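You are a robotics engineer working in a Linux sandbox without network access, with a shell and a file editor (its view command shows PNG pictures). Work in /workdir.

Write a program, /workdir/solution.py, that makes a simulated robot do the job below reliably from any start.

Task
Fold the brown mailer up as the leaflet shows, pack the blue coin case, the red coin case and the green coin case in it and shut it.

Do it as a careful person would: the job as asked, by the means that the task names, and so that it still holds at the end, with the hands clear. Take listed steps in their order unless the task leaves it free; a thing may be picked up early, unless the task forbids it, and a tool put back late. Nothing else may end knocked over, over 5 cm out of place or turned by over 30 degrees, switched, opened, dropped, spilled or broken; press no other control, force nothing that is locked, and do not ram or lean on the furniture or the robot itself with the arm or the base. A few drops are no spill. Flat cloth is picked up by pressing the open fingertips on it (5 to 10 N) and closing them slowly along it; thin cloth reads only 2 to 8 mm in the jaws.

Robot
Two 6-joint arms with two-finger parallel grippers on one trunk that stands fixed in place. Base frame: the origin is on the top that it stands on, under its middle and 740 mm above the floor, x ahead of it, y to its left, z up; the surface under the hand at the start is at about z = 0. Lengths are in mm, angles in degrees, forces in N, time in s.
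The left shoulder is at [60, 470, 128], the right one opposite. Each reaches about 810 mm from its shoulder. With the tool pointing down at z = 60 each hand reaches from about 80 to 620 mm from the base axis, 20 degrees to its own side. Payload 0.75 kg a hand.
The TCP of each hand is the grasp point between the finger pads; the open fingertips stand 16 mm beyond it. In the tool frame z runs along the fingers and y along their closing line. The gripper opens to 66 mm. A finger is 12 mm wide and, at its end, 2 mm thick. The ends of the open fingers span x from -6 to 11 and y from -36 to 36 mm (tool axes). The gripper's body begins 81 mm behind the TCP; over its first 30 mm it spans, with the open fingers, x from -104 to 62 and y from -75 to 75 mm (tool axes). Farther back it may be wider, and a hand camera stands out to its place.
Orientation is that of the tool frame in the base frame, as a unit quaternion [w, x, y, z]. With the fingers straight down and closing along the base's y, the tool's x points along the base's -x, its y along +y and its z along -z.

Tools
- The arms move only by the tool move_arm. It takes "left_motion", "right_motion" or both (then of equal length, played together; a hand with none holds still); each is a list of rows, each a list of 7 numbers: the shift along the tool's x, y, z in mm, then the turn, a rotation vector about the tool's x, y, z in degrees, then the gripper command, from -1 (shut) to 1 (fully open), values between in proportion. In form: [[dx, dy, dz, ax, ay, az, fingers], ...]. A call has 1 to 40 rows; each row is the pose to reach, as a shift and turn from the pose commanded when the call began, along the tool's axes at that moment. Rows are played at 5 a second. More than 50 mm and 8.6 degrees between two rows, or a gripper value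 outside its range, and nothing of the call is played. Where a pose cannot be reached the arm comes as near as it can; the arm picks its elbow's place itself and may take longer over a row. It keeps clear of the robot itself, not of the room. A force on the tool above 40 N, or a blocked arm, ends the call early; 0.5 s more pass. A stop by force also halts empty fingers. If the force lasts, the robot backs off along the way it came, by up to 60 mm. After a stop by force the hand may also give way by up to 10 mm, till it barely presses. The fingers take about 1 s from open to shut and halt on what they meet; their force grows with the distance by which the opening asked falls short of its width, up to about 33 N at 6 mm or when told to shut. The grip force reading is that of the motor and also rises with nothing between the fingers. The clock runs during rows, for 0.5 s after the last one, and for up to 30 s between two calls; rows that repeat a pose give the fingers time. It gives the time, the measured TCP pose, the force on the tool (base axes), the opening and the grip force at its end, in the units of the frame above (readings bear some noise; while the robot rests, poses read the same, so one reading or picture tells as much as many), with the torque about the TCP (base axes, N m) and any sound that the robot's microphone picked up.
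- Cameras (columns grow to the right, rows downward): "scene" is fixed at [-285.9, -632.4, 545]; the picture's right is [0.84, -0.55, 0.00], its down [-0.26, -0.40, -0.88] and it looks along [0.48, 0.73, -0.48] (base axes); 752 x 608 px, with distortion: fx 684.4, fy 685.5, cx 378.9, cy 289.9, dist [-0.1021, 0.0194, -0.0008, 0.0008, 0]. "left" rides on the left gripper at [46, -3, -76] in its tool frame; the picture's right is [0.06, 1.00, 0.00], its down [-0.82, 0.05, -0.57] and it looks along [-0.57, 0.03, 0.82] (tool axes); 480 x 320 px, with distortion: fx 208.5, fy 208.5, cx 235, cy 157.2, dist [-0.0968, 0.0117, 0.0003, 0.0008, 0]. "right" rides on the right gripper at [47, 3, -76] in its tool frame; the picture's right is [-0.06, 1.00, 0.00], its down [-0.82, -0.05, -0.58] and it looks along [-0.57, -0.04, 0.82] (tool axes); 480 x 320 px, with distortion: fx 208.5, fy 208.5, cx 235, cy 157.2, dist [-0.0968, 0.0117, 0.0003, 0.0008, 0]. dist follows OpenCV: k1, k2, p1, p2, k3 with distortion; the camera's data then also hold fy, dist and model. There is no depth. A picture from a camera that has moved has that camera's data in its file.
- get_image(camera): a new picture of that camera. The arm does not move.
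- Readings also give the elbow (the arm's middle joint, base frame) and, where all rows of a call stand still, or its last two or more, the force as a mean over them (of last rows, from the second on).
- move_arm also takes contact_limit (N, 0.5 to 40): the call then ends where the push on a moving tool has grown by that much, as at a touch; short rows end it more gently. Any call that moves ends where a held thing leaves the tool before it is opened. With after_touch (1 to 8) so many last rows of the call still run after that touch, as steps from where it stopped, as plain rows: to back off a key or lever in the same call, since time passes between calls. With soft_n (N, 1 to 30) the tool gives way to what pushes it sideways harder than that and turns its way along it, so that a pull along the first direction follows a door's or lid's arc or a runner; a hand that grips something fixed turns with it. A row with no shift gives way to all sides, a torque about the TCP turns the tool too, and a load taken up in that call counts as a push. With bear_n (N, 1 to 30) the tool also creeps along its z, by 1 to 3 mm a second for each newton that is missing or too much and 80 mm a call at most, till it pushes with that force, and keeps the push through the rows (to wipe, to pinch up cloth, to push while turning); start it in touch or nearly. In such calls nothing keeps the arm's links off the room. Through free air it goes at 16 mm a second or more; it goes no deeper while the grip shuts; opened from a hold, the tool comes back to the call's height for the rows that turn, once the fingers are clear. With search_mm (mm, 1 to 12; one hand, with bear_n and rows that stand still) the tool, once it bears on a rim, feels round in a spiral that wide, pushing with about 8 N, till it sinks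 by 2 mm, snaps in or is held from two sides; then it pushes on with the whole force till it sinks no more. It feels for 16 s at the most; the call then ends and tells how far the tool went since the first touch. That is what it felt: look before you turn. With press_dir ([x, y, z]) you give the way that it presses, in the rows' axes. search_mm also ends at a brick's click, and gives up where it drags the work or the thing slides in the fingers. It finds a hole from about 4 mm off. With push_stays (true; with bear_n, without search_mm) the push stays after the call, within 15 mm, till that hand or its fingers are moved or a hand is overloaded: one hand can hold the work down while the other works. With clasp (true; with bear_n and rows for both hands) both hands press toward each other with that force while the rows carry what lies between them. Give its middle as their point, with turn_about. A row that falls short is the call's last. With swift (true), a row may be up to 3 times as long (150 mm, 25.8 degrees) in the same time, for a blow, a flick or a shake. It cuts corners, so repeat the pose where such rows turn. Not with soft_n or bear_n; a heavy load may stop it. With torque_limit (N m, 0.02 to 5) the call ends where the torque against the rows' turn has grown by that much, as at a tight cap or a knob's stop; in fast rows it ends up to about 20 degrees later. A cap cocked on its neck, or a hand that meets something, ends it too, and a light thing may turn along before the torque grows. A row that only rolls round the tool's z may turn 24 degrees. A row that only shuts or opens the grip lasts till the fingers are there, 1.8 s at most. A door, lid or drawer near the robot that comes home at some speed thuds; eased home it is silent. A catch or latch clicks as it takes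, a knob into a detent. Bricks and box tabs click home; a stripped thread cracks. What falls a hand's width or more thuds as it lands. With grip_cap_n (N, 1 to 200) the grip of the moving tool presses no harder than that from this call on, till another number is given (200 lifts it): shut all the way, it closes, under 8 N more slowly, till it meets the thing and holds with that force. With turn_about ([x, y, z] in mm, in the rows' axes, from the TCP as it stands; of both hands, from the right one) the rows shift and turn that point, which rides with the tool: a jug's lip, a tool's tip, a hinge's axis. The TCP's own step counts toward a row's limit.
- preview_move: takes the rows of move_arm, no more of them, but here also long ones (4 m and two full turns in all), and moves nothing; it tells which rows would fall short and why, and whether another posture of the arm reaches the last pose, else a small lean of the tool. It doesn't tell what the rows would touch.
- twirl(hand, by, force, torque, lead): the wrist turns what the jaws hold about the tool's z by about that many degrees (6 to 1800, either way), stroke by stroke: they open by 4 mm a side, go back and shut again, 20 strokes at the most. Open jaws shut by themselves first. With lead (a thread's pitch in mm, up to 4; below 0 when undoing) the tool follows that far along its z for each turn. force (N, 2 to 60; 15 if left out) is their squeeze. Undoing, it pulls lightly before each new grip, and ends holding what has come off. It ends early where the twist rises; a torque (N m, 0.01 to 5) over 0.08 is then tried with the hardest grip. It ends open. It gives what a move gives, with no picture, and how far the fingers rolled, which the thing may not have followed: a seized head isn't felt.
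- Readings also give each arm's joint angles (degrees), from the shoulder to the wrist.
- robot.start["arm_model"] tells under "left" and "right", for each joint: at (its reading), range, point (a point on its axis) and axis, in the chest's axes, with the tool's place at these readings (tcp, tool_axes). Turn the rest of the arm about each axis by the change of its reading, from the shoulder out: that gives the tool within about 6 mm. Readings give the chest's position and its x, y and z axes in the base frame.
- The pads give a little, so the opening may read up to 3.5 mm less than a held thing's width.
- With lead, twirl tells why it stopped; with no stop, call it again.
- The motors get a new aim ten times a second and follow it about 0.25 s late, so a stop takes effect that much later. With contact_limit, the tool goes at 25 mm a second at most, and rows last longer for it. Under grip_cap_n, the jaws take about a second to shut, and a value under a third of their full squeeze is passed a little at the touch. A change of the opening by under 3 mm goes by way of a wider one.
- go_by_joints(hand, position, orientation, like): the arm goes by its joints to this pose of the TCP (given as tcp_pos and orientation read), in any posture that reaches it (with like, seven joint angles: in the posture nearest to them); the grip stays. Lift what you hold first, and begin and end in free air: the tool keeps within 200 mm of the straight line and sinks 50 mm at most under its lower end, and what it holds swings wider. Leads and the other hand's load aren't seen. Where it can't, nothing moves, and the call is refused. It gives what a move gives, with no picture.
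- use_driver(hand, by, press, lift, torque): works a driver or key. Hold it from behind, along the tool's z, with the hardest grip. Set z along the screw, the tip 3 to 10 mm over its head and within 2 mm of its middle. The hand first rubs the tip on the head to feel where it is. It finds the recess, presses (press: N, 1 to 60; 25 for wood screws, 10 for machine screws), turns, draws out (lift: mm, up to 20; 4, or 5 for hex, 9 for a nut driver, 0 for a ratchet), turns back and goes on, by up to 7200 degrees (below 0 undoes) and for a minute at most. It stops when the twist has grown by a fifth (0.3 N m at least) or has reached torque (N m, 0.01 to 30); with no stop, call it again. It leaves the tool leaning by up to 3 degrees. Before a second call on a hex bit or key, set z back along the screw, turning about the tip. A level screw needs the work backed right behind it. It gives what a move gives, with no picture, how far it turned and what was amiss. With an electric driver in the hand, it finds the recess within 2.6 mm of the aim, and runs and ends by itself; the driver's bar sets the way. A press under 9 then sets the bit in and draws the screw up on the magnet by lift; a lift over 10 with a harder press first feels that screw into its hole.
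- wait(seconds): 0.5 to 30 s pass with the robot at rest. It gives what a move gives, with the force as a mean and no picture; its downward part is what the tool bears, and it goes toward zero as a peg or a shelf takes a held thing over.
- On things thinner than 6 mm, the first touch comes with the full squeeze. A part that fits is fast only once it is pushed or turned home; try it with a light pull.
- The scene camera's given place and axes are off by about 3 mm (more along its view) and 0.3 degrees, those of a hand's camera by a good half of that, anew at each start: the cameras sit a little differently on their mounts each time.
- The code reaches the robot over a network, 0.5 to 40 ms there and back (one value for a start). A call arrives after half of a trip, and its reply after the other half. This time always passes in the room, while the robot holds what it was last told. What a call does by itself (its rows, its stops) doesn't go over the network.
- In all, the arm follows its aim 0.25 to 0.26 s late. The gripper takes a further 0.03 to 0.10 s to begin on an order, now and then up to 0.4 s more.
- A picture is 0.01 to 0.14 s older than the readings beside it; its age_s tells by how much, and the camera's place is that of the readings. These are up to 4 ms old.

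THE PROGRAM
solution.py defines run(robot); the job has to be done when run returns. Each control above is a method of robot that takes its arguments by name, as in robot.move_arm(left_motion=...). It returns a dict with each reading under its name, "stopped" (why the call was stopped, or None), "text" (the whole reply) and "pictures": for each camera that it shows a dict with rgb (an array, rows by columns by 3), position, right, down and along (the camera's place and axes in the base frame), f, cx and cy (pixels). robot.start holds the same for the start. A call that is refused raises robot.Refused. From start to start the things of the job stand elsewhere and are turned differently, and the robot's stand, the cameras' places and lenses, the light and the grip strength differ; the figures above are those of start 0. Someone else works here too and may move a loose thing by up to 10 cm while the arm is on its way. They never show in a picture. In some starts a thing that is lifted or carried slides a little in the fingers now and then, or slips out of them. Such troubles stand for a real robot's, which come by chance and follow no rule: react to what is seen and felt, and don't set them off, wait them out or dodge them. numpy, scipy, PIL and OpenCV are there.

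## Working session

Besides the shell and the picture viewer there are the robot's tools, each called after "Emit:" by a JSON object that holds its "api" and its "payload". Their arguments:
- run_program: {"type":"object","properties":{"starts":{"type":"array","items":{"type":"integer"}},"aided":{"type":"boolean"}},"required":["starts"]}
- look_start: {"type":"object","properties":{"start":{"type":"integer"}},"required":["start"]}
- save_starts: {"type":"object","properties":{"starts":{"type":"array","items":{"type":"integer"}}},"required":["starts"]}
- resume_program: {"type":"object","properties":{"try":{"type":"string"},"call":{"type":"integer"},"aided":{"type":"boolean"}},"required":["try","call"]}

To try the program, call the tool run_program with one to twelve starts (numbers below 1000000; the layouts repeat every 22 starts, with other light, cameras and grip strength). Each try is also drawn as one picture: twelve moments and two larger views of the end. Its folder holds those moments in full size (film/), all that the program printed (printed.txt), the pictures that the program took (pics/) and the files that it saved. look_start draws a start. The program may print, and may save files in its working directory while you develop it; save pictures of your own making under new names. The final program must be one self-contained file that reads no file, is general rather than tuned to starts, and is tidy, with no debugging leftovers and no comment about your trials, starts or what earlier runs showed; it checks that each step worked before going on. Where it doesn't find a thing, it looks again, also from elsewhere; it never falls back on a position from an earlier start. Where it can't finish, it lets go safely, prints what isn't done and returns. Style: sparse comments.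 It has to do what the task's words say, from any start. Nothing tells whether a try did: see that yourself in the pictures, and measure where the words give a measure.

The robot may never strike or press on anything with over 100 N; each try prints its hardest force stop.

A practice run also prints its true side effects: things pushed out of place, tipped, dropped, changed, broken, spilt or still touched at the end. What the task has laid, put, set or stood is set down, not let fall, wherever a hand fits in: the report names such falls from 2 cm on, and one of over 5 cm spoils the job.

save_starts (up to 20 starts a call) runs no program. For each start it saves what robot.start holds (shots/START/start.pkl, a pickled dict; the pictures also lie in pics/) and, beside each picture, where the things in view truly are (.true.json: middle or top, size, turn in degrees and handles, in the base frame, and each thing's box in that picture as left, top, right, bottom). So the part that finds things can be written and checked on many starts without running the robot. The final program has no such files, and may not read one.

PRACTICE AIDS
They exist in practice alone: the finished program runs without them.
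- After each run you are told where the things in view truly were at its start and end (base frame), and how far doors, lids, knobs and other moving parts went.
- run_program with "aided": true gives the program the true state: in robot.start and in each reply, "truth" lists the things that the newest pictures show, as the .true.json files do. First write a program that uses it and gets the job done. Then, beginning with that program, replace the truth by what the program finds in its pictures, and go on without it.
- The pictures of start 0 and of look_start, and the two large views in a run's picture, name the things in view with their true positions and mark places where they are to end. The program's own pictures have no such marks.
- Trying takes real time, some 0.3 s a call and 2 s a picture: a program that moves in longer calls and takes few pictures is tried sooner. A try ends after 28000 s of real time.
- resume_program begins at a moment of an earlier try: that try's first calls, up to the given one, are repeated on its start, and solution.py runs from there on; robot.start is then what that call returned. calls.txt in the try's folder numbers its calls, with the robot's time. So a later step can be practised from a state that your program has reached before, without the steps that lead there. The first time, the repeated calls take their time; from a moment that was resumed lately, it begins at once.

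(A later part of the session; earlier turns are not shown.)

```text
truly, at the end (base frame, mm): brown mailer back wall middle [257.0, 104.0, 31.0], turned to 87.6 degrees (shut 90.0, open 0.0); brown mailer lid middle [208.0, 122.0, 59.0], turned to 93.0 degrees (shut 90.0, open 0.0); brown mailer right back ear middle [204.0, 27.0, 30.0], turned to 89.5 degrees (shut 90.0, open 0.0); brown mailer right lid wing middle [180.0, 47.0, 38.0], turned to 96.2 degrees (shut 90.0, open 0.0); brown mailer right wall top middle [174.0, 38.0, 60.0], turned to 78.5 degrees (shut 90.0, open 0.0); brown mailer right inner wall middle [175.0, 42.0, 32.0], turned to 100.6 degrees (shut 90.0, open 0.0); brown mailer right outer wall middle [173.0, 35.0, 31.0], turned to 89.6 degrees (shut 90.0, open 0.0); red cloth middle [430.0, 81.0, 9.0], its own corners [[366.0, 259.0, 1.0], [343.0, -88.0, 1.0], [502.0, -113.0, 1.0], [475.0, 274.0, 2.0]], 44% lying open; brown mailer left lid wing middle [233.0, 197.0, 38.0], turned to 97.7 degrees (shut 90.0, open 0.0); brown mailer left wall top middle [234.0, 208.0, 60.0], turned to 80.9 degrees (shut 90.0, open 0.0); brown mailer left inner wall middle [233.0, 204.0, 32.0], turned to 98.3 degrees (shut 90.0, open 0.0); brown mailer left outer wall middle [235.0, 211.0, 31.0], turned to 89.6 degrees (shut 90.0, open 0.0); brown mailer front wall middle [150.0, 142.0, 30.0], turned to 86.8 degrees (shut 90.0, open 0.0); white push cap middle [350.0, 362.0, 7.0], turned 90.0 degrees; leaflet middle [621.0, 97.0, 133.0], turned -87.0 degrees; white push cap middle [350.0, 425.0, 7.0], turned 90.0 degrees
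truly, parts that move: brown mailer tuck flap turns from 90 (shut) to 0 (open) degrees: 0.1 at the start, -0.8 to 113.8 on the way, 86 at the end; brown mailer right lid wing turns from 90 (shut) to 0 (open) degrees: -0 at the start, -0.9 to 166.4 on the way, 96.2 at the end; brown mailer lid turns from 90 (shut) to 0 (open) degrees: 0.4 at the start, 0 to 93 on the way, 93 at the end; brown mailer right back ear turns from 90 (shut) to 0 (open) degrees: -0 at the start, -29.3 to 154.2 on the way, 89.5 at the end; brown mailer back wall turns from 90 (shut) to 0 (open) degrees: 0.2 at the start, 0 to 148.6 on the way, 87.6 at the end; brown mailer left lid wing turns from 90 (shut) to 0 (open) degrees: -0 at the start, -0.2 to 169 on the way, 97.7 at the end; brown mailer left front ear turns from 90 (shut) to 0 (open) degrees: -0 at the start, -18.2 to 165 on the way, 89.5 at the end; brown mailer left outer wall turns from 90 (shut) to 0 (open) degrees: -0 at the start, -0 to 90.5 on the way, 89.6 at the end
Letting go: stopped in row 7 (right hand): the force on the tool passed its limit at 40 N (the readings are from after the stop); the commanded pose is now the measured one.
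Letting go: the red coin case is not where it was.
The mailer is folded, packed and shut.

start 172: the program ran to its end; ended at 574 s after 380 calls; force stops 0; side effects: none; picture: runs/080_start172/film.png
truly, at the start (base frame, mm): brown mailer middle [63.0, 230.0, 2.0], turned -103.0 degrees; blue coin case middle [149.0, -64.0, 12.0], turned -153.0 degrees; brown mailer inside top [67.0, 229.0, 3.0], turned -103.0 degrees; red coin case middle [184.0, -141.0, 12.0], turned -161.0 degrees; green coin case middle [218.0, -219.0, 12.0], turned -150.0 degrees; brown mailer right lid wing middle [203.0, 91.0, 2.0], turned to 0.0 degrees (shut 90.0, open 0.0); brown mailer tuck flap middle [303.0, 174.0, 2.0], turned to -0.0 degrees (shut 90.0, open 0.0); brown mailer lid middle [226.0, 192.0, 2.0], turned to -0.0 degrees (shut 90.0, open 0.0); brown mailer right back ear middle [118.0, 100.0, 2.0], turned to 0.0 degrees (shut 90.0, open 0.0); grey goods tray middle [184.0, -141.0, 6.0], turned -156.0 degrees; brown mailer left lid wing middle [250.0, 292.0, 2.0], turned to 0.0 degrees (shut 90.0, open 0.0); red cloth middle [432.0, 230.0, 10.0], its own corners [[387.0, 423.0, 1.0], [374.0, 38.0, 1.0], [503.0, 37.0, 1.0], [478.0, 425.0, 2.0]], 41% lying open; brown tray middle [460.0, -130.0, 15.0], turned -90.0 degrees; brown mailer back wall middle [145.0, 211.0, 2.0], turned to -0.0 degrees (shut 90.0, open 0.0); brown mailer left back ear middle [170.0, 322.0, 2.0], turned to 0.0 degrees (shut 90.0, open 0.0); brown mailer right wall top middle [28.0, 79.0, 2.0], turned to 0.0 degrees (shut 90.0, open 0.0)
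truly, at the end (base frame, mm): brown mailer right back ear middle [206.0, 40.0, 30.0], turned to 89.5 degrees (shut 90.0, open 0.0); brown mailer right wall top middle [176.0, 51.0, 60.0], turned to 77.6 degrees (shut 90.0, open 0.0); grey goods tray middle [185.0, -146.0, 6.0], turned -158.0 degrees; brown mailer right lid wing middle [182.0, 60.0, 38.0], turned to 96.0 degrees (shut 90.0, open 0.0); brown mailer right outer wall middle [175.0, 48.0, 31.0], turned to 89.6 degrees (shut 90.0, open 0.0); brown mailer right inner wall middle [178.0, 55.0, 32.0], turned to 101.5 degrees (shut 90.0, open 0.0); brown mailer back wall middle [262.0, 115.0, 31.0], turned to 88.5 degrees (shut 90.0, open 0.0); brown tray middle [460.0, -130.0, 15.0], turned -90.0 degrees; brown mailer lid middle [212.0, 134.0, 59.0], turned to 91.6 degrees (shut 90.0, open 0.0); brown mailer tuck flap middle [161.0, 154.0, 34.0], turned to 87.5 degrees (shut 90.0, open 0.0); brown mailer front wall middle [156.0, 156.0, 30.0], turned to 87.7 degrees (shut 90.0, open 0.0); brown mailer left wall top middle [242.0, 219.0, 60.0], turned to 78.2 degrees (shut 90.0, open 0.0); brown mailer left lid wing middle [240.0, 209.0, 38.0], turned to 96.0 degrees (shut 90.0, open 0.0); brown mailer left inner wall middle [240.0, 216.0, 32.0], turned to 101.0 degrees (shut 90.0, open 0.0); brown mailer left outer wall middle [243.0, 222.0, 31.0], turned to 89.6 degrees (shut 90.0, open 0.0); yellow plug middle [248.0, -356.0, 6.0], turned 0.0 degrees
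truly, parts that move: brown mailer right lid wing turns from 90 (shut) to 0 (open) degrees: 0 at the start, -0.3 to 166.4 on the way, 96 at the end; brown mailer tuck flap turns from 90 (shut) to 0 (open) degrees: -0 at the start, -0.1 to 113.2 on the way, 87.5 at the end; brown mailer lid turns from 90 (shut) to 0 (open) degrees: -0 at the start, -0 to 91.6 on the way, 91.6 at the end; brown mailer right back ear turns from 90 (shut) to 0 (open) degrees: 0 at the start, -27.8 to 150.7 on the way, 89.5 at the end; brown mailer left lid wing turns from 90 (shut) to 0 (open) degrees: 0 at the start, 0 to 167.4 on the way, 96 at the end; brown mailer back wall turns from 90 (shut) to 0 (open) degrees: -0 at the start, -0 to 148.2 on the way, 88.5 at the end; brown mailer left back ear turns from 90 (shut) to 0 (open) degrees: 0 at the start, -11.5 to 159 on the way, 89.5 at the end; brown mailer right wall top turns from 90 (shut) to 0 (open) degrees: 0 at the start, 0 to 91 on the way, 77.6 at the end
The mailer is folded, packed and shut.

start 173: the program ran to its end; ended at 554 s after 357 calls; force stops 0; side effects: none; picture: runs/080_start173/film.png
truly, at the start (base frame, mm): brown mailer middle [86.0, 197.0, 2.0], turned -86.0 degrees; blue coin case middle [205.0, -269.0, 12.0], turned 69.0 degrees; brown mailer inside top [90.0, 197.0, 3.0], turned -86.0 degrees; red coin case middle [127.0, -235.0, 12.0], turned 61.0 degrees; green coin case middle [50.0, -200.0, 12.0], turned 72.0 degrees; red cloth middle [432.0, 130.0, 10.0], its own corners [[387.0, 323.0, 1.0], [374.0, -62.0, 1.0], [503.0, -63.0, 1.0], [478.0, 325.0, 2.0]], 41% lying open; brown mailer right lid wing middle [261.0, 106.0, 2.0], turned to 0.0 degrees (shut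 90.0, open 0.0); brown tray middle [460.0, -230.0, 15.0], turned -90.0 degrees; brown mailer tuck flap middle [332.0, 214.0, 2.0], turned to -0.0 degrees (shut 90.0, open 0.0); brown mailer lid middle [253.0, 209.0, 2.0], turned to -0.0 degrees (shut 90.0, open 0.0); brown mailer right back ear middle [177.0, 89.0, 2.0], turned to 0.0 degrees (shut 90.0, open 0.0); leaflet middle [615.0, 163.0, 133.0], turned -92.0 degrees; brown mailer back wall middle [170.0, 203.0, 2.0], turned to -0.0 degrees (shut 90.0, open 0.0); brown mailer right wall top middle [96.0, 42.0, 2.0], turned to 0.0 degrees (shut 90.0, open 0.0); grey goods tray middle [127.0, -235.0, 6.0], turned 66.0 degrees; brown mailer right outer wall middle [94.0, 75.0, 2.0], turned to -0.0 degrees (shut 90.0, open 0.0)
truly, at the end (base frame, mm): brown mailer back wall middle [262.0, 103.0, 31.0], turned to 88.7 degrees (shut 90.0, open 0.0); brown mailer lid middle [211.0, 120.0, 59.0], turned to 92.2 degrees (shut 90.0, open 0.0); brown mailer right back ear middle [209.0, 26.0, 30.0], turned to 89.5 degrees (shut 90.0, open 0.0); brown mailer right lid wing middle [185.0, 45.0, 38.0], turned to 97.6 degrees (shut 90.0, open 0.0); brown mailer right wall top middle [179.0, 36.0, 60.0], turned to 77.6 degrees (shut 90.0, open 0.0); brown mailer right inner wall middle [181.0, 39.0, 32.0], turned to 101.5 degrees (shut 90.0, open 0.0); brown mailer right outer wall middle [178.0, 33.0, 31.0], turned to 89.6 degrees (shut 90.0, open 0.0); brown mailer left lid wing middle [237.0, 195.0, 38.0], turned to 98.1 degrees (shut 90.0, open 0.0); red cloth middle [432.0, 130.0, 10.0], its own corners [[387.0, 323.0, 1.0], [374.0, -62.0, 1.0], [503.0, -63.0, 1.0], [478.0, 325.0, 2.0]], 41% lying open; brown mailer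 left wall top middle [238.0, 206.0, 60.0], turned to 80.2 degrees (shut 90.0, open 0.0); brown mailer left inner wall middle [237.0, 203.0, 32.0], turned to 99.0 degrees (shut 90.0, open 0.0); brown mailer left outer wall middle [239.0, 209.0, 31.0], turned to 89.6 degrees (shut 90.0, open 0.0); brown mailer tuck flap middle [160.0, 138.0, 32.0], turned to 87.0 degrees (shut 90.0, open 0.0); brown mailer front wall middle [155.0, 140.0, 30.0], turned to 87.7 degrees (shut 90.0, open 0.0); white push cap middle [350.0, 413.0, 7.0], turned 90.0 degrees; full nickel tube middle [415.0, 413.0, 42.0], turned 90.0 degrees
truly, parts that move: brown mailer right lid wing turns from 90 (shut) to 0 (open) degrees: 0 at the start, 0 to 168.6 on the way, 97.6 at the end; brown mailer tuck flap turns from 90 (shut) to 0 (open) degrees: -0 at the start, -0 to 116.5 on the way, 87 at the end; brown mailer lid turns from 90 (shut) to 0 (open) degrees: -0 at the start, -0 to 92.2 on the way, 92.2 at the end; brown mailer right back ear turns from 90 (shut) to 0 (open) degrees: 0 at the start, -27.5 to 147.1 on the way, 89.5 at the end; brown mailer back wall turns from 90 (shut) to 0 (open) degrees: -0 at the start, -0 to 147.7 on the way, 88.7 at the end; brown mailer right wall top turns from 90 (shut) to 0 (open) degrees: 0 at the start, 0 to 90.6 on the way, 77.6 at the end; brown mailer right outer wall turns from 90 (shut) to 0 (open) degrees: -0 at the start, -0.2 to 90.6 on the way, 89.6 at the end; brown mailer left outer wall turns from 90 (shut) to 0 (open) degrees: -0 at the start, -0 to 90.5 on the way, 89.6 at the end
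The mailer is folded, packed and shut.

start 174: the program ran to its end; ended at 582 s after 381 calls; force stops 0; side effects: none; picture: runs/080_start174/film.png
truly, at the start (base frame, mm): brown mailer middle [69.0, 282.0, 2.0], turned -85.0 degrees; blue coin case middle [216.0, 29.0, 12.0], turned -175.0 degrees; red coin case middle [219.0, -56.0, 12.0], turned 177.0 degrees; green coin case middle [222.0, -141.0, 12.0], turned -172.0 degrees; microphone middle [465.0, -480.0, 96.0], turned -90.0 degrees; ring light middle [465.0, -380.0, 126.0], turned -90.0 degrees; red plug middle [336.0, -479.0, 6.0], turned 0.0 degrees; red plug middle [290.0, -479.0, 6.0], turned 0.0 degrees; yellow lead middle [225.0, -482.0, 3.0]; yellow plug middle [248.0, -356.0, 6.0], turned 0.0 degrees; full nickel tube middle [415.0, 512.0, 42.0], turned 90.0 degrees; white push cap middle [350.0, 512.0, 7.0], turned 90.0 degrees; full nickel tube middle [415.0, 575.0, 42.0], turned 90.0 degrees; brown mailer left lid wing middle [227.0, 400.0, 2.0], turned to 0.0 degrees (shut 90.0, open 0.0); white push cap middle [350.0, 575.0, 7.0], turned 90.0 degrees; brown mailer tuck flap middle [315.0, 305.0, 2.0], turned to -0.0 degrees (shut 90.0, open 0.0)
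truly, at the end (base frame, mm): brown mailer inside top [236.0, 204.0, 3.0], turned -109.0 degrees; grey goods tray middle [219.0, -52.0, 6.0], turned -174.0 degrees; brown mailer right back ear middle [233.0, 110.0, 30.0], turned to 89.5 degrees (shut 90.0, open 0.0); brown mailer right wall top middle [203.0, 120.0, 60.0], turned to 79.0 degrees (shut 90.0, open 0.0); brown tray middle [460.0, -130.0, 15.0], turned -90.0 degrees; brown mailer right outer wall middle [202.0, 117.0, 31.0], turned to 89.6 degrees (shut 90.0, open 0.0); brown mailer right lid wing middle [209.0, 129.0, 38.0], turned to 95.7 degrees (shut 90.0, open 0.0); brown mailer right inner wall middle [204.0, 124.0, 32.0], turned to 100.2 degrees (shut 90.0, open 0.0); brown mailer front wall middle [179.0, 224.0, 30.0], turned to 86.8 degrees (shut 90.0, open 0.0); brown mailer tuck flap middle [184.0, 223.0, 33.0], turned to 86.3 degrees (shut 90.0, open 0.0); brown mailer lid middle [236.0, 204.0, 59.0], turned to 92.6 degrees (shut 90.0, open 0.0); brown mailer back wall middle [286.0, 187.0, 31.0], turned to 87.8 degrees (shut 90.0, open 0.0); brown mailer left wall top middle [262.0, 291.0, 60.0], turned to 80.2 degrees (shut 90.0, open 0.0); brown mailer left lid wing middle [262.0, 280.0, 38.0], turned to 96.5 degrees (shut 90.0, open 0.0); brown mailer left inner wall middle [261.0, 287.0, 32.0], turned to 99.0 degrees (shut 90.0, open 0.0); brown mailer left outer wall middle [263.0, 294.0, 31.0], turned to 89.6 degrees (shut 90.0, open 0.0)
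truly, parts that move: brown mailer left lid wing turns from 90 (shut) to 0 (open) degrees: 0 at the start, 0 to 168.8 on the way, 96.5 at the end; brown mailer tuck flap turns from 90 (shut) to 0 (open) degrees: -0 at the start, -0 to 114.9 on the way, 86.3 at the end; brown mailer right outer wall turns from 90 (shut) to 0 (open) degrees: -0 at the start, -0.2 to 90.6 on the way, 89.6 at the end; brown mailer back wall turns from 90 (shut) to 0 (open) degrees: -0 at the start, -0 to 148.4 on the way, 87.8 at the end; brown mailer right back ear turns from 90 (shut) to 0 (open) degrees: 0 at the start, -28.2 to 155.5 on the way, 89.5 at the end; brown mailer right wall top turns from 90 (shut) to 0 (open) degrees: 0 at the start, 0 to 90.9 on the way, 79 at the end; brown mailer front wall turns from 90 (shut) to 0 (open) degrees: 0 at the start, 0 to 143.2 on the way, 86.8 at the end; brown mailer right front ear turns from 90 (shut) to 0 (open) degrees: -0 at the start, -19.2 to 167.1 on the way, 89.5 at the end
The mailer is folded, packed and shut.

start 175: the program ran to its end; ended at 573 s after 369 calls; force stops 0; side effects: none; picture: runs/080_start175/film.png
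truly, at the start (base frame, mm): brown mailer middle [95.0, 196.0, 2.0], turned -107.0 degrees; blue coin case middle [52.0, -250.0, 12.0], turned -61.0 degrees; red coin case middle [129.0, -213.0, 12.0], turned -69.0 degrees; green coin case middle [205.0, -177.0, 12.0], turned -58.0 degrees; brown mailer tuck flap middle [330.0, 123.0, 2.0], turned to -0.0 degrees (shut 90.0, open 0.0); brown mailer lid middle [254.0, 146.0, 2.0], turned to -0.0 degrees (shut 90.0, open 0.0); red cloth middle [432.0, 130.0, 10.0], its own corners [[387.0, 323.0, 1.0], [374.0, -63.0, 1.0], [503.0, -63.0, 1.0], [478.0, 325.0, 2.0]], 41% lying open; brown mailer left lid wing middle [286.0, 245.0, 2.0], turned to 0.0 degrees (shut 90.0, open 0.0); brown mailer right lid wing middle [224.0, 48.0, 2.0], turned to 0.0 degrees (shut 90.0, open 0.0); brown mailer back wall middle [175.0, 171.0, 2.0], turned to -0.0 degrees (shut 90.0, open 0.0); brown mailer left back ear middle [208.0, 281.0, 2.0], turned to 0.0 degrees (shut 90.0, open 0.0); brown mailer right back ear middle [140.0, 62.0, 2.0], turned to 0.0 degrees (shut 90.0, open 0.0); leaflet middle [622.0, 119.0, 133.0], turned -95.0 degrees; grey goods tray middle [129.0, -213.0, 6.0], turned -64.0 degrees; full nickel tube middle [415.0, 412.0, 42.0], turned 90.0 degrees; brown mailer left outer wall middle [131.0, 313.0, 2.0], turned to -0.0 degrees (shut 90.0, open 0.0)
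truly, at the end (base frame, mm): brown mailer middle [214.0, 127.0, 2.0], turned -109.0 degrees; brown mailer back wall middle [266.0, 109.0, 31.0], turned to 90.0 degrees (shut 90.0, open 0.0); brown mailer lid middle [215.0, 127.0, 59.0], turned to 90.3 degrees (shut 90.0, open 0.0); brown mailer right wall top middle [184.0, 42.0, 60.0], turned to 78.4 degrees (shut 90.0, open 0.0); brown mailer right lid wing middle [188.0, 52.0, 38.0], turned to 95.6 degrees (shut 90.0, open 0.0); brown mailer right inner wall middle [185.0, 46.0, 32.0], turned to 100.8 degrees (shut 90.0, open 0.0); brown mailer right outer wall middle [183.0, 39.0, 31.0], turned to 89.6 degrees (shut 90.0, open 0.0); red cloth middle [439.0, 129.0, 10.0], its own corners [[358.0, 287.0, 1.0], [367.0, -51.0, 1.0], [502.0, -63.0, 1.0], [478.0, 325.0, 2.0]], 38% lying open; brown mailer left lid wing middle [241.0, 202.0, 38.0], turned to 97.6 degrees (shut 90.0, open 0.0); brown mailer left wall top middle [243.0, 213.0, 60.0], turned to 80.2 degrees (shut 90.0, open 0.0); brown mailer left inner wall middle [242.0, 209.0, 32.0], turned to 99.0 degrees (shut 90.0, open 0.0); brown mailer left outer wall middle [244.0, 216.0, 31.0], turned to 89.6 degrees (shut 90.0, open 0.0); brown mailer tuck flap middle [164.0, 145.0, 33.0], turned to 89.0 degrees (shut 90.0, open 0.0); brown mailer front wall middle [160.0, 146.0, 30.0], turned to 87.6 degrees (shut 90.0, open 0.0); white push cap middle [350.0, 412.0, 7.0], turned 90.0 degrees; leaflet middle [622.0, 119.0, 133.0], turned -95.0 degrees
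truly, parts that move: brown mailer tuck flap turns from 90 (shut) to 0 (open) degrees: -0 at the start, -0.3 to 116.1 on the way, 89 at the end; brown mailer lid turns from 90 (shut) to 0 (open) degrees: -0 at the start, -0 to 90.3 on the way, 90.3 at the end; brown mailer left lid wing turns from 90 (shut) to 0 (open) degrees: 0 at the start, -0.1 to 168.6 on the way, 97.6 at the end; brown mailer right lid wing turns from 90 (shut) to 0 (open) degrees: 0 at the start, -0.5 to 165.5 on the way, 95.6 at the end; brown mailer back wall turns from 90 (shut) to 0 (open) degrees: -0 at the start, -0 to 149.2 on the way, 90 at the end; brown mailer left back ear turns from 90 (shut) to 0 (open) degrees: 0 at the start, -13.1 to 155.8 on the way, 89.4 at the end; brown mailer right back ear turns from 90 (shut) to 0 (open) degrees: 0 at the start, -31.3 to 149 on the way, 89.5 at the end; brown mailer left outer wall turns from 90 (shut) to 0 (open) degrees: -0 at the start, -0 to 90.5 on the way, 89.6 at the end
The mailer is folded, packed and shut.

start 182: the program ran to its end; ended at 580 s after 373 calls; force stops 0; side effects: none; picture: runs/080_start182/film.png
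truly, at the start (base frame, mm): brown mailer middle [57.0, 178.0, 2.0], turned -75.0 degrees; blue coin case middle [63.0, -183.0, 12.0], turned -89.0 degrees; brown mailer inside top [61.0, 179.0, 3.0], turned -75.0 degrees; red coin case middle [148.0, -186.0, 12.0], turned -97.0 degrees; green coin case middle [233.0, -189.0, 12.0], turned -86.0 degrees; brown mailer right lid wing middle [246.0, 122.0, 2.0], turned to 0.0 degrees (shut 90.0, open 0.0); red cloth middle [432.0, 130.0, 10.0], its own corners [[387.0, 323.0, 1.0], [374.0, -62.0, 1.0], [503.0, -63.0, 1.0], [478.0, 325.0, 2.0]], 41% lying open; brown mailer tuck flap middle [295.0, 243.0, 2.0], turned to -0.0 degrees (shut 90.0, open 0.0); brown mailer lid middle [219.0, 222.0, 2.0], turned to -0.0 degrees (shut 90.0, open 0.0); brown mailer right back ear middle [167.0, 90.0, 2.0], turned to 0.0 degrees (shut 90.0, open 0.0); brown mailer back wall middle [139.0, 200.0, 2.0], turned to -0.0 degrees (shut 90.0, open 0.0); leaflet middle [622.0, 152.0, 133.0], turned -94.0 degrees; brown mailer left lid wing middle [192.0, 322.0, 2.0], turned to 0.0 degrees (shut 90.0, open 0.0); brown tray middle [460.0, -230.0, 15.0], turned -90.0 degrees; grey goods tray middle [148.0, -186.0, 6.0], turned -92.0 degrees; brown mailer right outer wall middle [89.0, 60.0, 2.0], turned to -0.0 degrees (shut 90.0, open 0.0)
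truly, at the end (base frame, mm): brown mailer back wall middle [256.0, 101.0, 31.0], turned to 87.6 degrees (shut 90.0, open 0.0); brown mailer lid middle [207.0, 118.0, 59.0], turned to 92.4 degrees (shut 90.0, open 0.0); brown mailer right back ear middle [203.0, 24.0, 30.0], turned to 89.5 degrees (shut 90.0, open 0.0); brown mailer right lid wing middle [179.0, 44.0, 38.0], turned to 96.2 degrees (shut 90.0, open 0.0); brown mailer right wall top middle [172.0, 35.0, 60.0], turned to 78.1 degrees (shut 90.0, open 0.0); brown mailer right inner wall middle [174.0, 38.0, 32.0], turned to 101.1 degrees (shut 90.0, open 0.0); brown mailer right outer wall middle [171.0, 32.0, 31.0], turned to 89.6 degrees (shut 90.0, open 0.0); brown mailer left lid wing middle [233.0, 194.0, 38.0], turned to 96.5 degrees (shut 90.0, open 0.0); brown mailer left wall top middle [233.0, 205.0, 60.0], turned to 79.5 degrees (shut 90.0, open 0.0); red cloth middle [432.0, 130.0, 10.0], its own corners [[387.0, 323.0, 1.0], [374.0, -62.0, 1.0], [503.0, -63.0, 1.0], [478.0, 325.0, 2.0]], 41% lying open; brown mailer left inner wall middle [232.0, 201.0, 32.0], turned to 99.7 degrees (shut 90.0, open 0.0); brown mailer left outer wall middle [234.0, 208.0, 31.0], turned to 89.6 degrees (shut 90.0, open 0.0); brown mailer right front ear middle [142.0, 46.0, 31.0], turned to 89.5 degrees (shut 90.0, open 0.0); brown mailer tuck flap middle [155.0, 137.0, 34.0], turned to 86.4 degrees (shut 90.0, open 0.0); brown mailer front wall middle [149.0, 139.0, 30.0], turned to 86.6 degrees (shut 90.0, open 0.0); grey goods tray middle [148.0, -186.0, 6.0], turned -92.0 degrees
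truly, parts that move: brown mailer right lid wing turns from 90 (shut) to 0 (open) degrees: 0 at the start, -0.9 to 167.3 on the way, 96.2 at the end; brown mailer tuck flap turns from 90 (shut) to 0 (open) degrees: -0 at the start, -0.6 to 112.8 on the way, 86.4 at the end; brown mailer lid turns from 90 (shut) to 0 (open) degrees: -0 at the start, -0.1 to 92.4 on the way, 92.4 at the end; brown mailer right back ear turns from 90 (shut) to 0 (open) degrees: 0 at the start, -27.5 to 150.5 on the way, 89.5 at the end; brown mailer back wall turns from 90 (shut) to 0 (open) degrees: -0 at the start, -0 to 147.6 on the way, 87.6 at the end; brown mailer left lid wing turns from 90 (shut) to 0 (open) degrees: 0 at the start, 0 to 167.5 on the way, 96.5 at the end; brown mailer right outer wall turns from 90 (shut) to 0 (open) degrees: -0 at the start, -1.7 to 90.6 on the way, 89.6 at the end; brown mailer left back ear turns from 90 (shut) to 0 (open) degrees: 0 at the start, -11.3 to 155 on the way, 89.6 at the end
Letting go: the green coin case is not where it was.
The mailer is folded, packed and shut.

start 204: the program ran to its end; ended at 573 s after 370 calls; force stops 0; side effects: none; picture: runs/080_start204/film.png
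truly, at the start (base frame, mm): brown mailer middle [57.0, 178.0, 2.0], turned -75.0 degrees; blue coin case middle [63.0, -183.0, 12.0], turned -89.0 degrees; brown mailer inside top [61.0, 179.0, 3.0], turned -75.0 degrees; red coin case middle [148.0, -186.0, 12.0], turned -97.0 degrees; green coin case middle [233.0, -189.0, 12.0], turned -86.0 degrees; brown mailer right lid wing middle [246.0, 122.0, 2.0], turned to 0.0 degrees (shut 90.0, open 0.0); red cloth middle [432.0, 130.0, 10.0], its own corners [[387.0, 323.0, 1.0], [374.0, -62.0, 1.0], [503.0, -63.0, 1.0], [478.0, 325.0, 2.0]], 41% lying open; brown mailer tuck flap middle [295.0, 243.0, 2.0], turned to -0.0 degrees (shut 90.0, open 0.0); brown mailer lid middle [219.0, 222.0, 2.0], turned to -0.0 degrees (shut 90.0, open 0.0); brown mailer right back ear middle [167.0, 90.0, 2.0], turned to 0.0 degrees (shut 90.0, open 0.0); brown tray middle [460.0, -230.0, 15.0], turned -90.0 degrees; brown mailer back wall middle [139.0, 200.0, 2.0], turned to -0.0 degrees (shut 90.0, open 0.0); grey goods tray middle [148.0, -186.0, 6.0], turned -92.0 degrees; brown mailer left lid wing middle [192.0, 322.0, 2.0], turned to 0.0 degrees (shut 90.0, open 0.0); leaflet middle [622.0, 152.0, 133.0], turned -94.0 degrees; brown mailer right outer wall middle [89.0, 60.0, 2.0], turned to -0.0 degrees (shut 90.0, open 0.0)
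truly, at the end (base frame, mm): brown mailer middle [203.0, 125.0, 2.0], turned -110.0 degrees; brown mailer back wall middle [256.0, 105.0, 31.0], turned to 87.0 degrees (shut 90.0, open 0.0); brown mailer lid middle [207.0, 123.0, 59.0], turned to 93.9 degrees (shut 90.0, open 0.0); brown mailer right back ear middle [202.0, 29.0, 30.0], turned to 89.5 degrees (shut 90.0, open 0.0); brown mailer right lid wing middle [179.0, 48.0, 37.0], turned to 96.0 degrees (shut 90.0, open 0.0); brown mailer right wall top middle [172.0, 40.0, 60.0], turned to 77.2 degrees (shut 90.0, open 0.0); brown mailer right inner wall middle [173.0, 43.0, 33.0], turned to 101.9 degrees (shut 90.0, open 0.0); brown mailer right outer wall middle [170.0, 37.0, 31.0], turned to 89.6 degrees (shut 90.0, open 0.0); brown mailer left lid wing middle [234.0, 198.0, 37.0], turned to 96.2 degrees (shut 90.0, open 0.0); brown mailer left wall top middle [234.0, 209.0, 60.0], turned to 79.3 degrees (shut 90.0, open 0.0); red cloth middle [432.0, 130.0, 10.0], its own corners [[387.0, 323.0, 1.0], [374.0, -62.0, 1.0], [503.0, -63.0, 1.0], [478.0, 325.0, 2.0]], 41% lying open; brown mailer left inner wall middle [233.0, 206.0, 32.0], turned to 99.9 degrees (shut 90.0, open 0.0); brown mailer right front ear middle [141.0, 51.0, 30.0], turned to 89.5 degrees (shut 90.0, open 0.0); brown mailer left outer wall middle [235.0, 212.0, 31.0], turned to 89.6 degrees (shut 90.0, open 0.0); brown mailer tuck flap middle [155.0, 142.0, 32.0], turned to 85.0 degrees (shut 90.0, open 0.0); brown mailer front wall middle [149.0, 144.0, 30.0], turned to 87.1 degrees (shut 90.0, open 0.0)
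truly, parts that move: brown mailer right lid wing turns from 90 (shut) to 0 (open) degrees: 0 at the start, -0.5 to 166.3 on the way, 96 at the end; brown mailer tuck flap turns from 90 (shut) to 0 (open) degrees: -0 at the start, -0.5 to 108.9 on the way, 85 at the end; brown mailer lid turns from 90 (shut) to 0 (open) degrees: -0 at the start, -0.1 to 93.9 on the way, 93.9 at the end; brown mailer right back ear turns from 90 (shut) to 0 (open) degrees: 0 at the start, -27.8 to 149.6 on the way, 89.5 at the end; brown mailer back wall turns from 90 (shut) to 0 (open) degrees: -0 at the start, -0 to 148.2 on the way, 87 at the end; brown mailer left lid wing turns from 90 (shut) to 0 (open) degrees: 0 at the start, 0 to 167.4 on the way, 96.2 at the end; brown mailer right outer wall turns from 90 (shut) to 0 (open) degrees: -0 at the start, -1.2 to 90.6 on the way, 89.6 at the end; brown mailer left back ear turns from 90 (shut) to 0 (open) degrees: 0 at the start, -11.9 to 157.2 on the way, 89.6 at the end
Letting go: the red coin case is not where it was.
The mailer is folded, packed and shut.
```

```bash
cd /workdir; cmp solution.py sol_v14.py && cmp solution.py runs/080_start170/solution.py && echo same; for s in 170 171; do echo "## $s"; sed -n 18,62p runs/080_start$s/calls.txt | tr '\n' ';'; echo; cat runs/080_start$s/printed.txt | cut -c1-160; ls runs/080_start$s/film | tr '\n' ' '; done; grep -n "#" solution.py
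```

```text
same
## 170
18 32.6 s move_arm;19 32.6 s get_image;20 35.7 s move_arm;21 36.5 s move_arm;22 37.2 s move_arm;23 37.9 s move_arm;24 40.6 s move_arm;25 41.4 s move_arm;26 42.1 s move_arm;27 42.8 s move_arm;28 43.5 s move_arm;29 44.3 s move_arm;30 45.0 s move_arm;31 46.9 s move_arm;32 48.0 s move_arm;33 48.9 s move_arm;34 50.4 s move_arm;35 51.1 s move_arm;36 52.7 s move_arm;37 55.2 s move_arm;38 56.4 s go_by_joints;39 58.3 s move_arm;40 60.2 s go_by_joints;41 61.8 s move_arm;42 61.8 s get_image;43 65.7 s move_arm;44 68.5 s move_arm;45 68.5 s get_image;46 71.5 s move_arm;47 72.2 s move_arm;48 73.0 s move_arm;49 75.8 s move_arm;50 76.6 s move_arm;51 77.3 s move_arm;52 78.9 s move_arm;53 79.8 s move_arm;54 81.0 s move_arm;55 82.3 s move_arm;56 83.2 s move_arm;57 84.7 s move_arm;58 86.6 s move_arm;59 86.6 s get_image;60 88.0 s move_arm;61 90.2 s move_arm;62 90.9 s move_arm;
Letting go: stopped in row 2 (right hand): the force on the tool passed its limit at 40 N (the readings are from after the stop); the commanded pose is now the 
Letting go: the red coin case is not where it was.
The mailer is folded, packed and shut.
00_0s.png 01_41s.png 02_66s.png 03_108s.png 04_154s.png 05_218s.png 06_274s.png 07_372s.png 08_481s.png 09_575s.png 10_639s.png 11_691s.png ## 171
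18 32.8 s move_arm;19 32.8 s get_image;20 35.9 s move_arm;21 36.6 s move_arm;22 37.3 s move_arm;23 38.0 s move_arm;24 38.7 s move_arm;25 39.4 s move_arm;26 42.1 s move_arm;27 43.0 s move_arm;28 43.7 s move_arm;29 44.4 s move_arm;30 45.1 s move_arm;31 47.1 s move_arm;32 48.2 s move_arm;33 49.7 s move_arm;34 50.4 s move_arm;35 51.9 s move_arm;36 54.2 s move_arm;37 55.4 s go_by_joints;38 57.3 s move_arm;39 59.3 s go_by_joints;40 61.0 s move_arm;41 61.0 s get_image;42 65.0 s move_arm;43 67.7 s move_arm;44 67.7 s get_image;45 70.8 s move_arm;46 71.5 s move_arm;47 72.2 s move_arm;48 72.9 s move_arm;49 73.6 s move_arm;50 74.3 s move_arm;51 75.0 s move_arm;52 75.7 s move_arm;53 78.4 s move_arm;54 79.1 s move_arm;55 79.8 s move_arm;56 80.5 s move_arm;57 81.2 s move_arm;58 81.9 s move_arm;59 82.6 s move_arm;60 83.3 s move_arm;61 84.8 s move_arm;62 85.9 s move_arm;
Letting go: stopped in row 7 (right hand): the force on the tool passed its limit at 40 N (the readings are from after the stop); the commanded pose is now the 
Letting go: the red coin case is not where it was.
The mailer is folded, packed and shut.
00_0s.png 01_38s.png 02_73s.png 03_97s.png 04_137s.png 05_196s.png 06_273s.png 07_378s.png 08_463s.png 09_518s.png 10_608s.png 11_650s.png 491:# The card's glow warms all in the box. Each colour is sought there with the card balanced to this tint.
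837:# Where the box stands for each stage: x, y and its bearing.
872:    # Looking
943:    # Holding and moving the box
990:    # The flat blank
1110:            L.play([L.moved(gap=gap) for gap in span(44, 1, 6)] + [L.moved(gap=1)] * 2)  # Shut hard, the fingers snag it.
1152:    # Front and back wall
1281:    # Ears and side walls
1401:            # A flap that has sprung back half rolled is pushed by the inner finger, while the outer one backs the wall.
1453:    # Packing
1531:            # The wrist cannot roll as far as the case is turned, so it first turns the case where it lies.
1560:    # The lid
1711:    # Trouble
```

View /workdir/runs/080_start171/film.png

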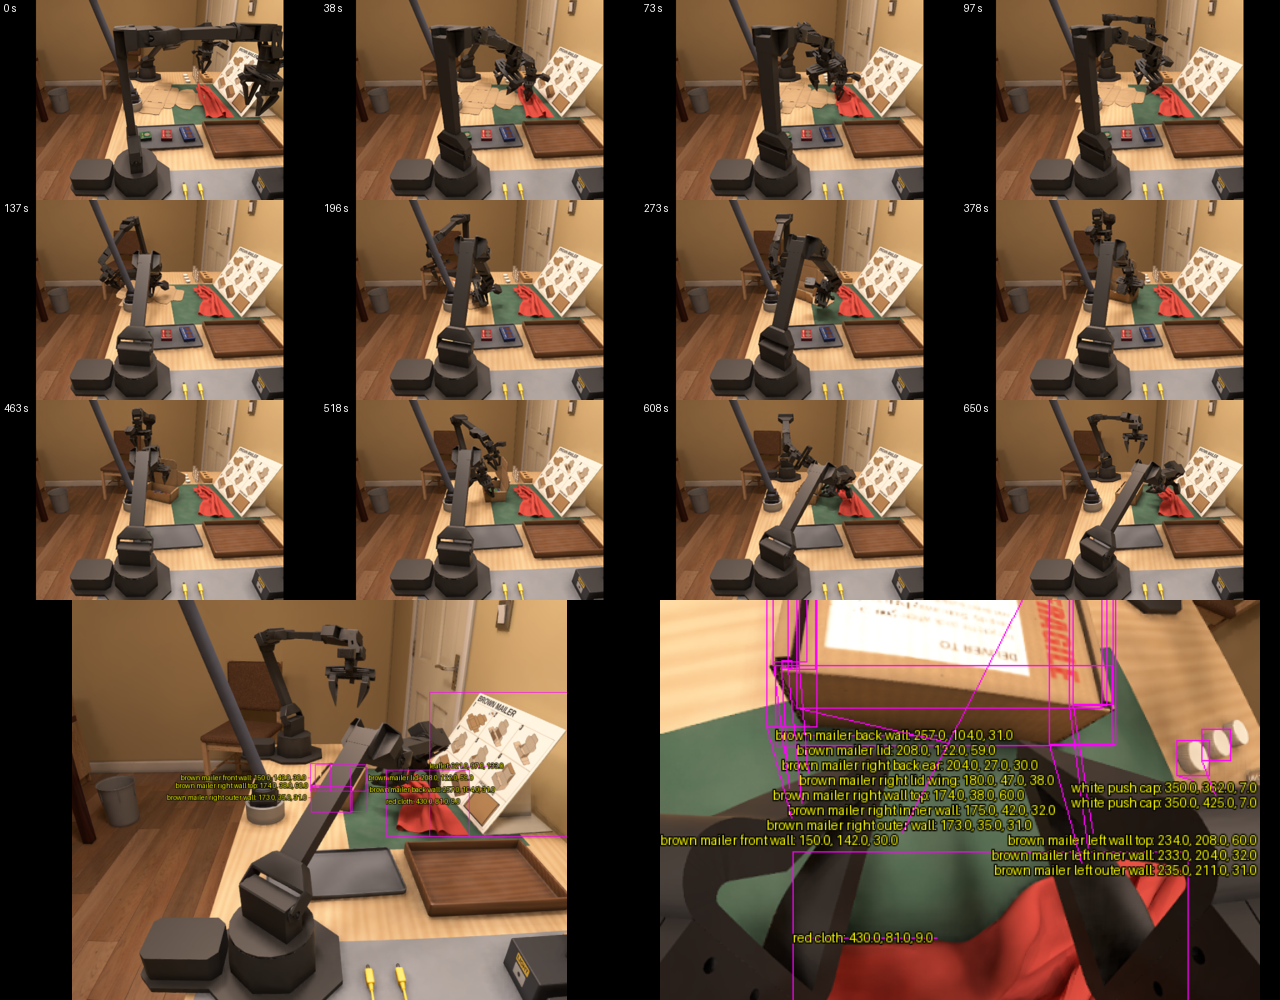

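```bash
cd /workdir && for d in runs/080_*; do cmp solution.py $d/solution.py && echo "same $d"; done; python3 -m py_compile solution.py && echo compiles; wc -l solution.py; grep -nE "open\(|truth|pickle|imwrite|\.save\(" solution.py | head
```

```text
same runs/080_start166
same runs/080_start167
same runs/080_start168
same runs/080_start169
same runs/080_start170
same runs/080_start171
same runs/080_start172
same runs/080_start173
same runs/080_start174
same runs/080_start175
same runs/080_start182
same runs/080_start204
compiles
1771 solution.py
```

```bash
cd /workdir && for d in runs/080_*; do echo "== $d"; ls $d | tr '\n' ' '; echo; tail -n 6 $d/printed.txt; done
```

```text
== runs/080_start166
calls.txt film film.png pics printed.txt solution.py 
The mailer is folded, packed and shut.
== runs/080_start167
calls.txt film film.png pics printed.txt solution.py 
The mailer is folded, packed and shut.
== runs/080_start168
calls.txt film film.png pics printed.txt solution.py 
The mailer is folded, packed and shut.
== runs/080_start169
calls.txt film film.png pics printed.txt solution.py 
Letting go: the green coin case is not where it was.
The mailer is folded, packed and shut.
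== runs/080_start170
calls.txt film film.png pics printed.txt solution.py 
Letting go: stopped in row 2 (right hand): the force on the tool passed its limit at 40 N (the readings are from after the stop); the commanded pose is now the measured one.
Letting go: the red coin case is not where it was.
The mailer is folded, packed and shut.
== runs/080_start171
calls.txt film film.png pics printed.txt solution.py 
Letting go: stopped in row 7 (right hand): the force on the tool passed its limit at 40 N (the readings are from after the stop); the commanded pose is now the measured one.
Letting go: the red coin case is not where it was.
The mailer is folded, packed and shut.
== runs/080_start172
calls.txt film film.png pics printed.txt solution.py 
The mailer is folded, packed and shut.
== runs/080_start173
calls.txt film film.png pics printed.txt solution.py 
The mailer is folded, packed and shut.
== runs/080_start174
calls.txt film film.png pics printed.txt solution.py 
The mailer is folded, packed and shut.
== runs/080_start175
calls.txt film film.png pics printed.txt solution.py 
The mailer is folded, packed and shut.
== runs/080_start182
calls.txt film film.png pics printed.txt solution.py 
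Letting go: the green coin case is not where it was.
The mailer is folded, packed and shut.
== runs/080_start204
calls.txt film film.png pics printed.txt solution.py 
Letting go: the red coin case is not where it was.
The mailer is folded, packed and shut.
```

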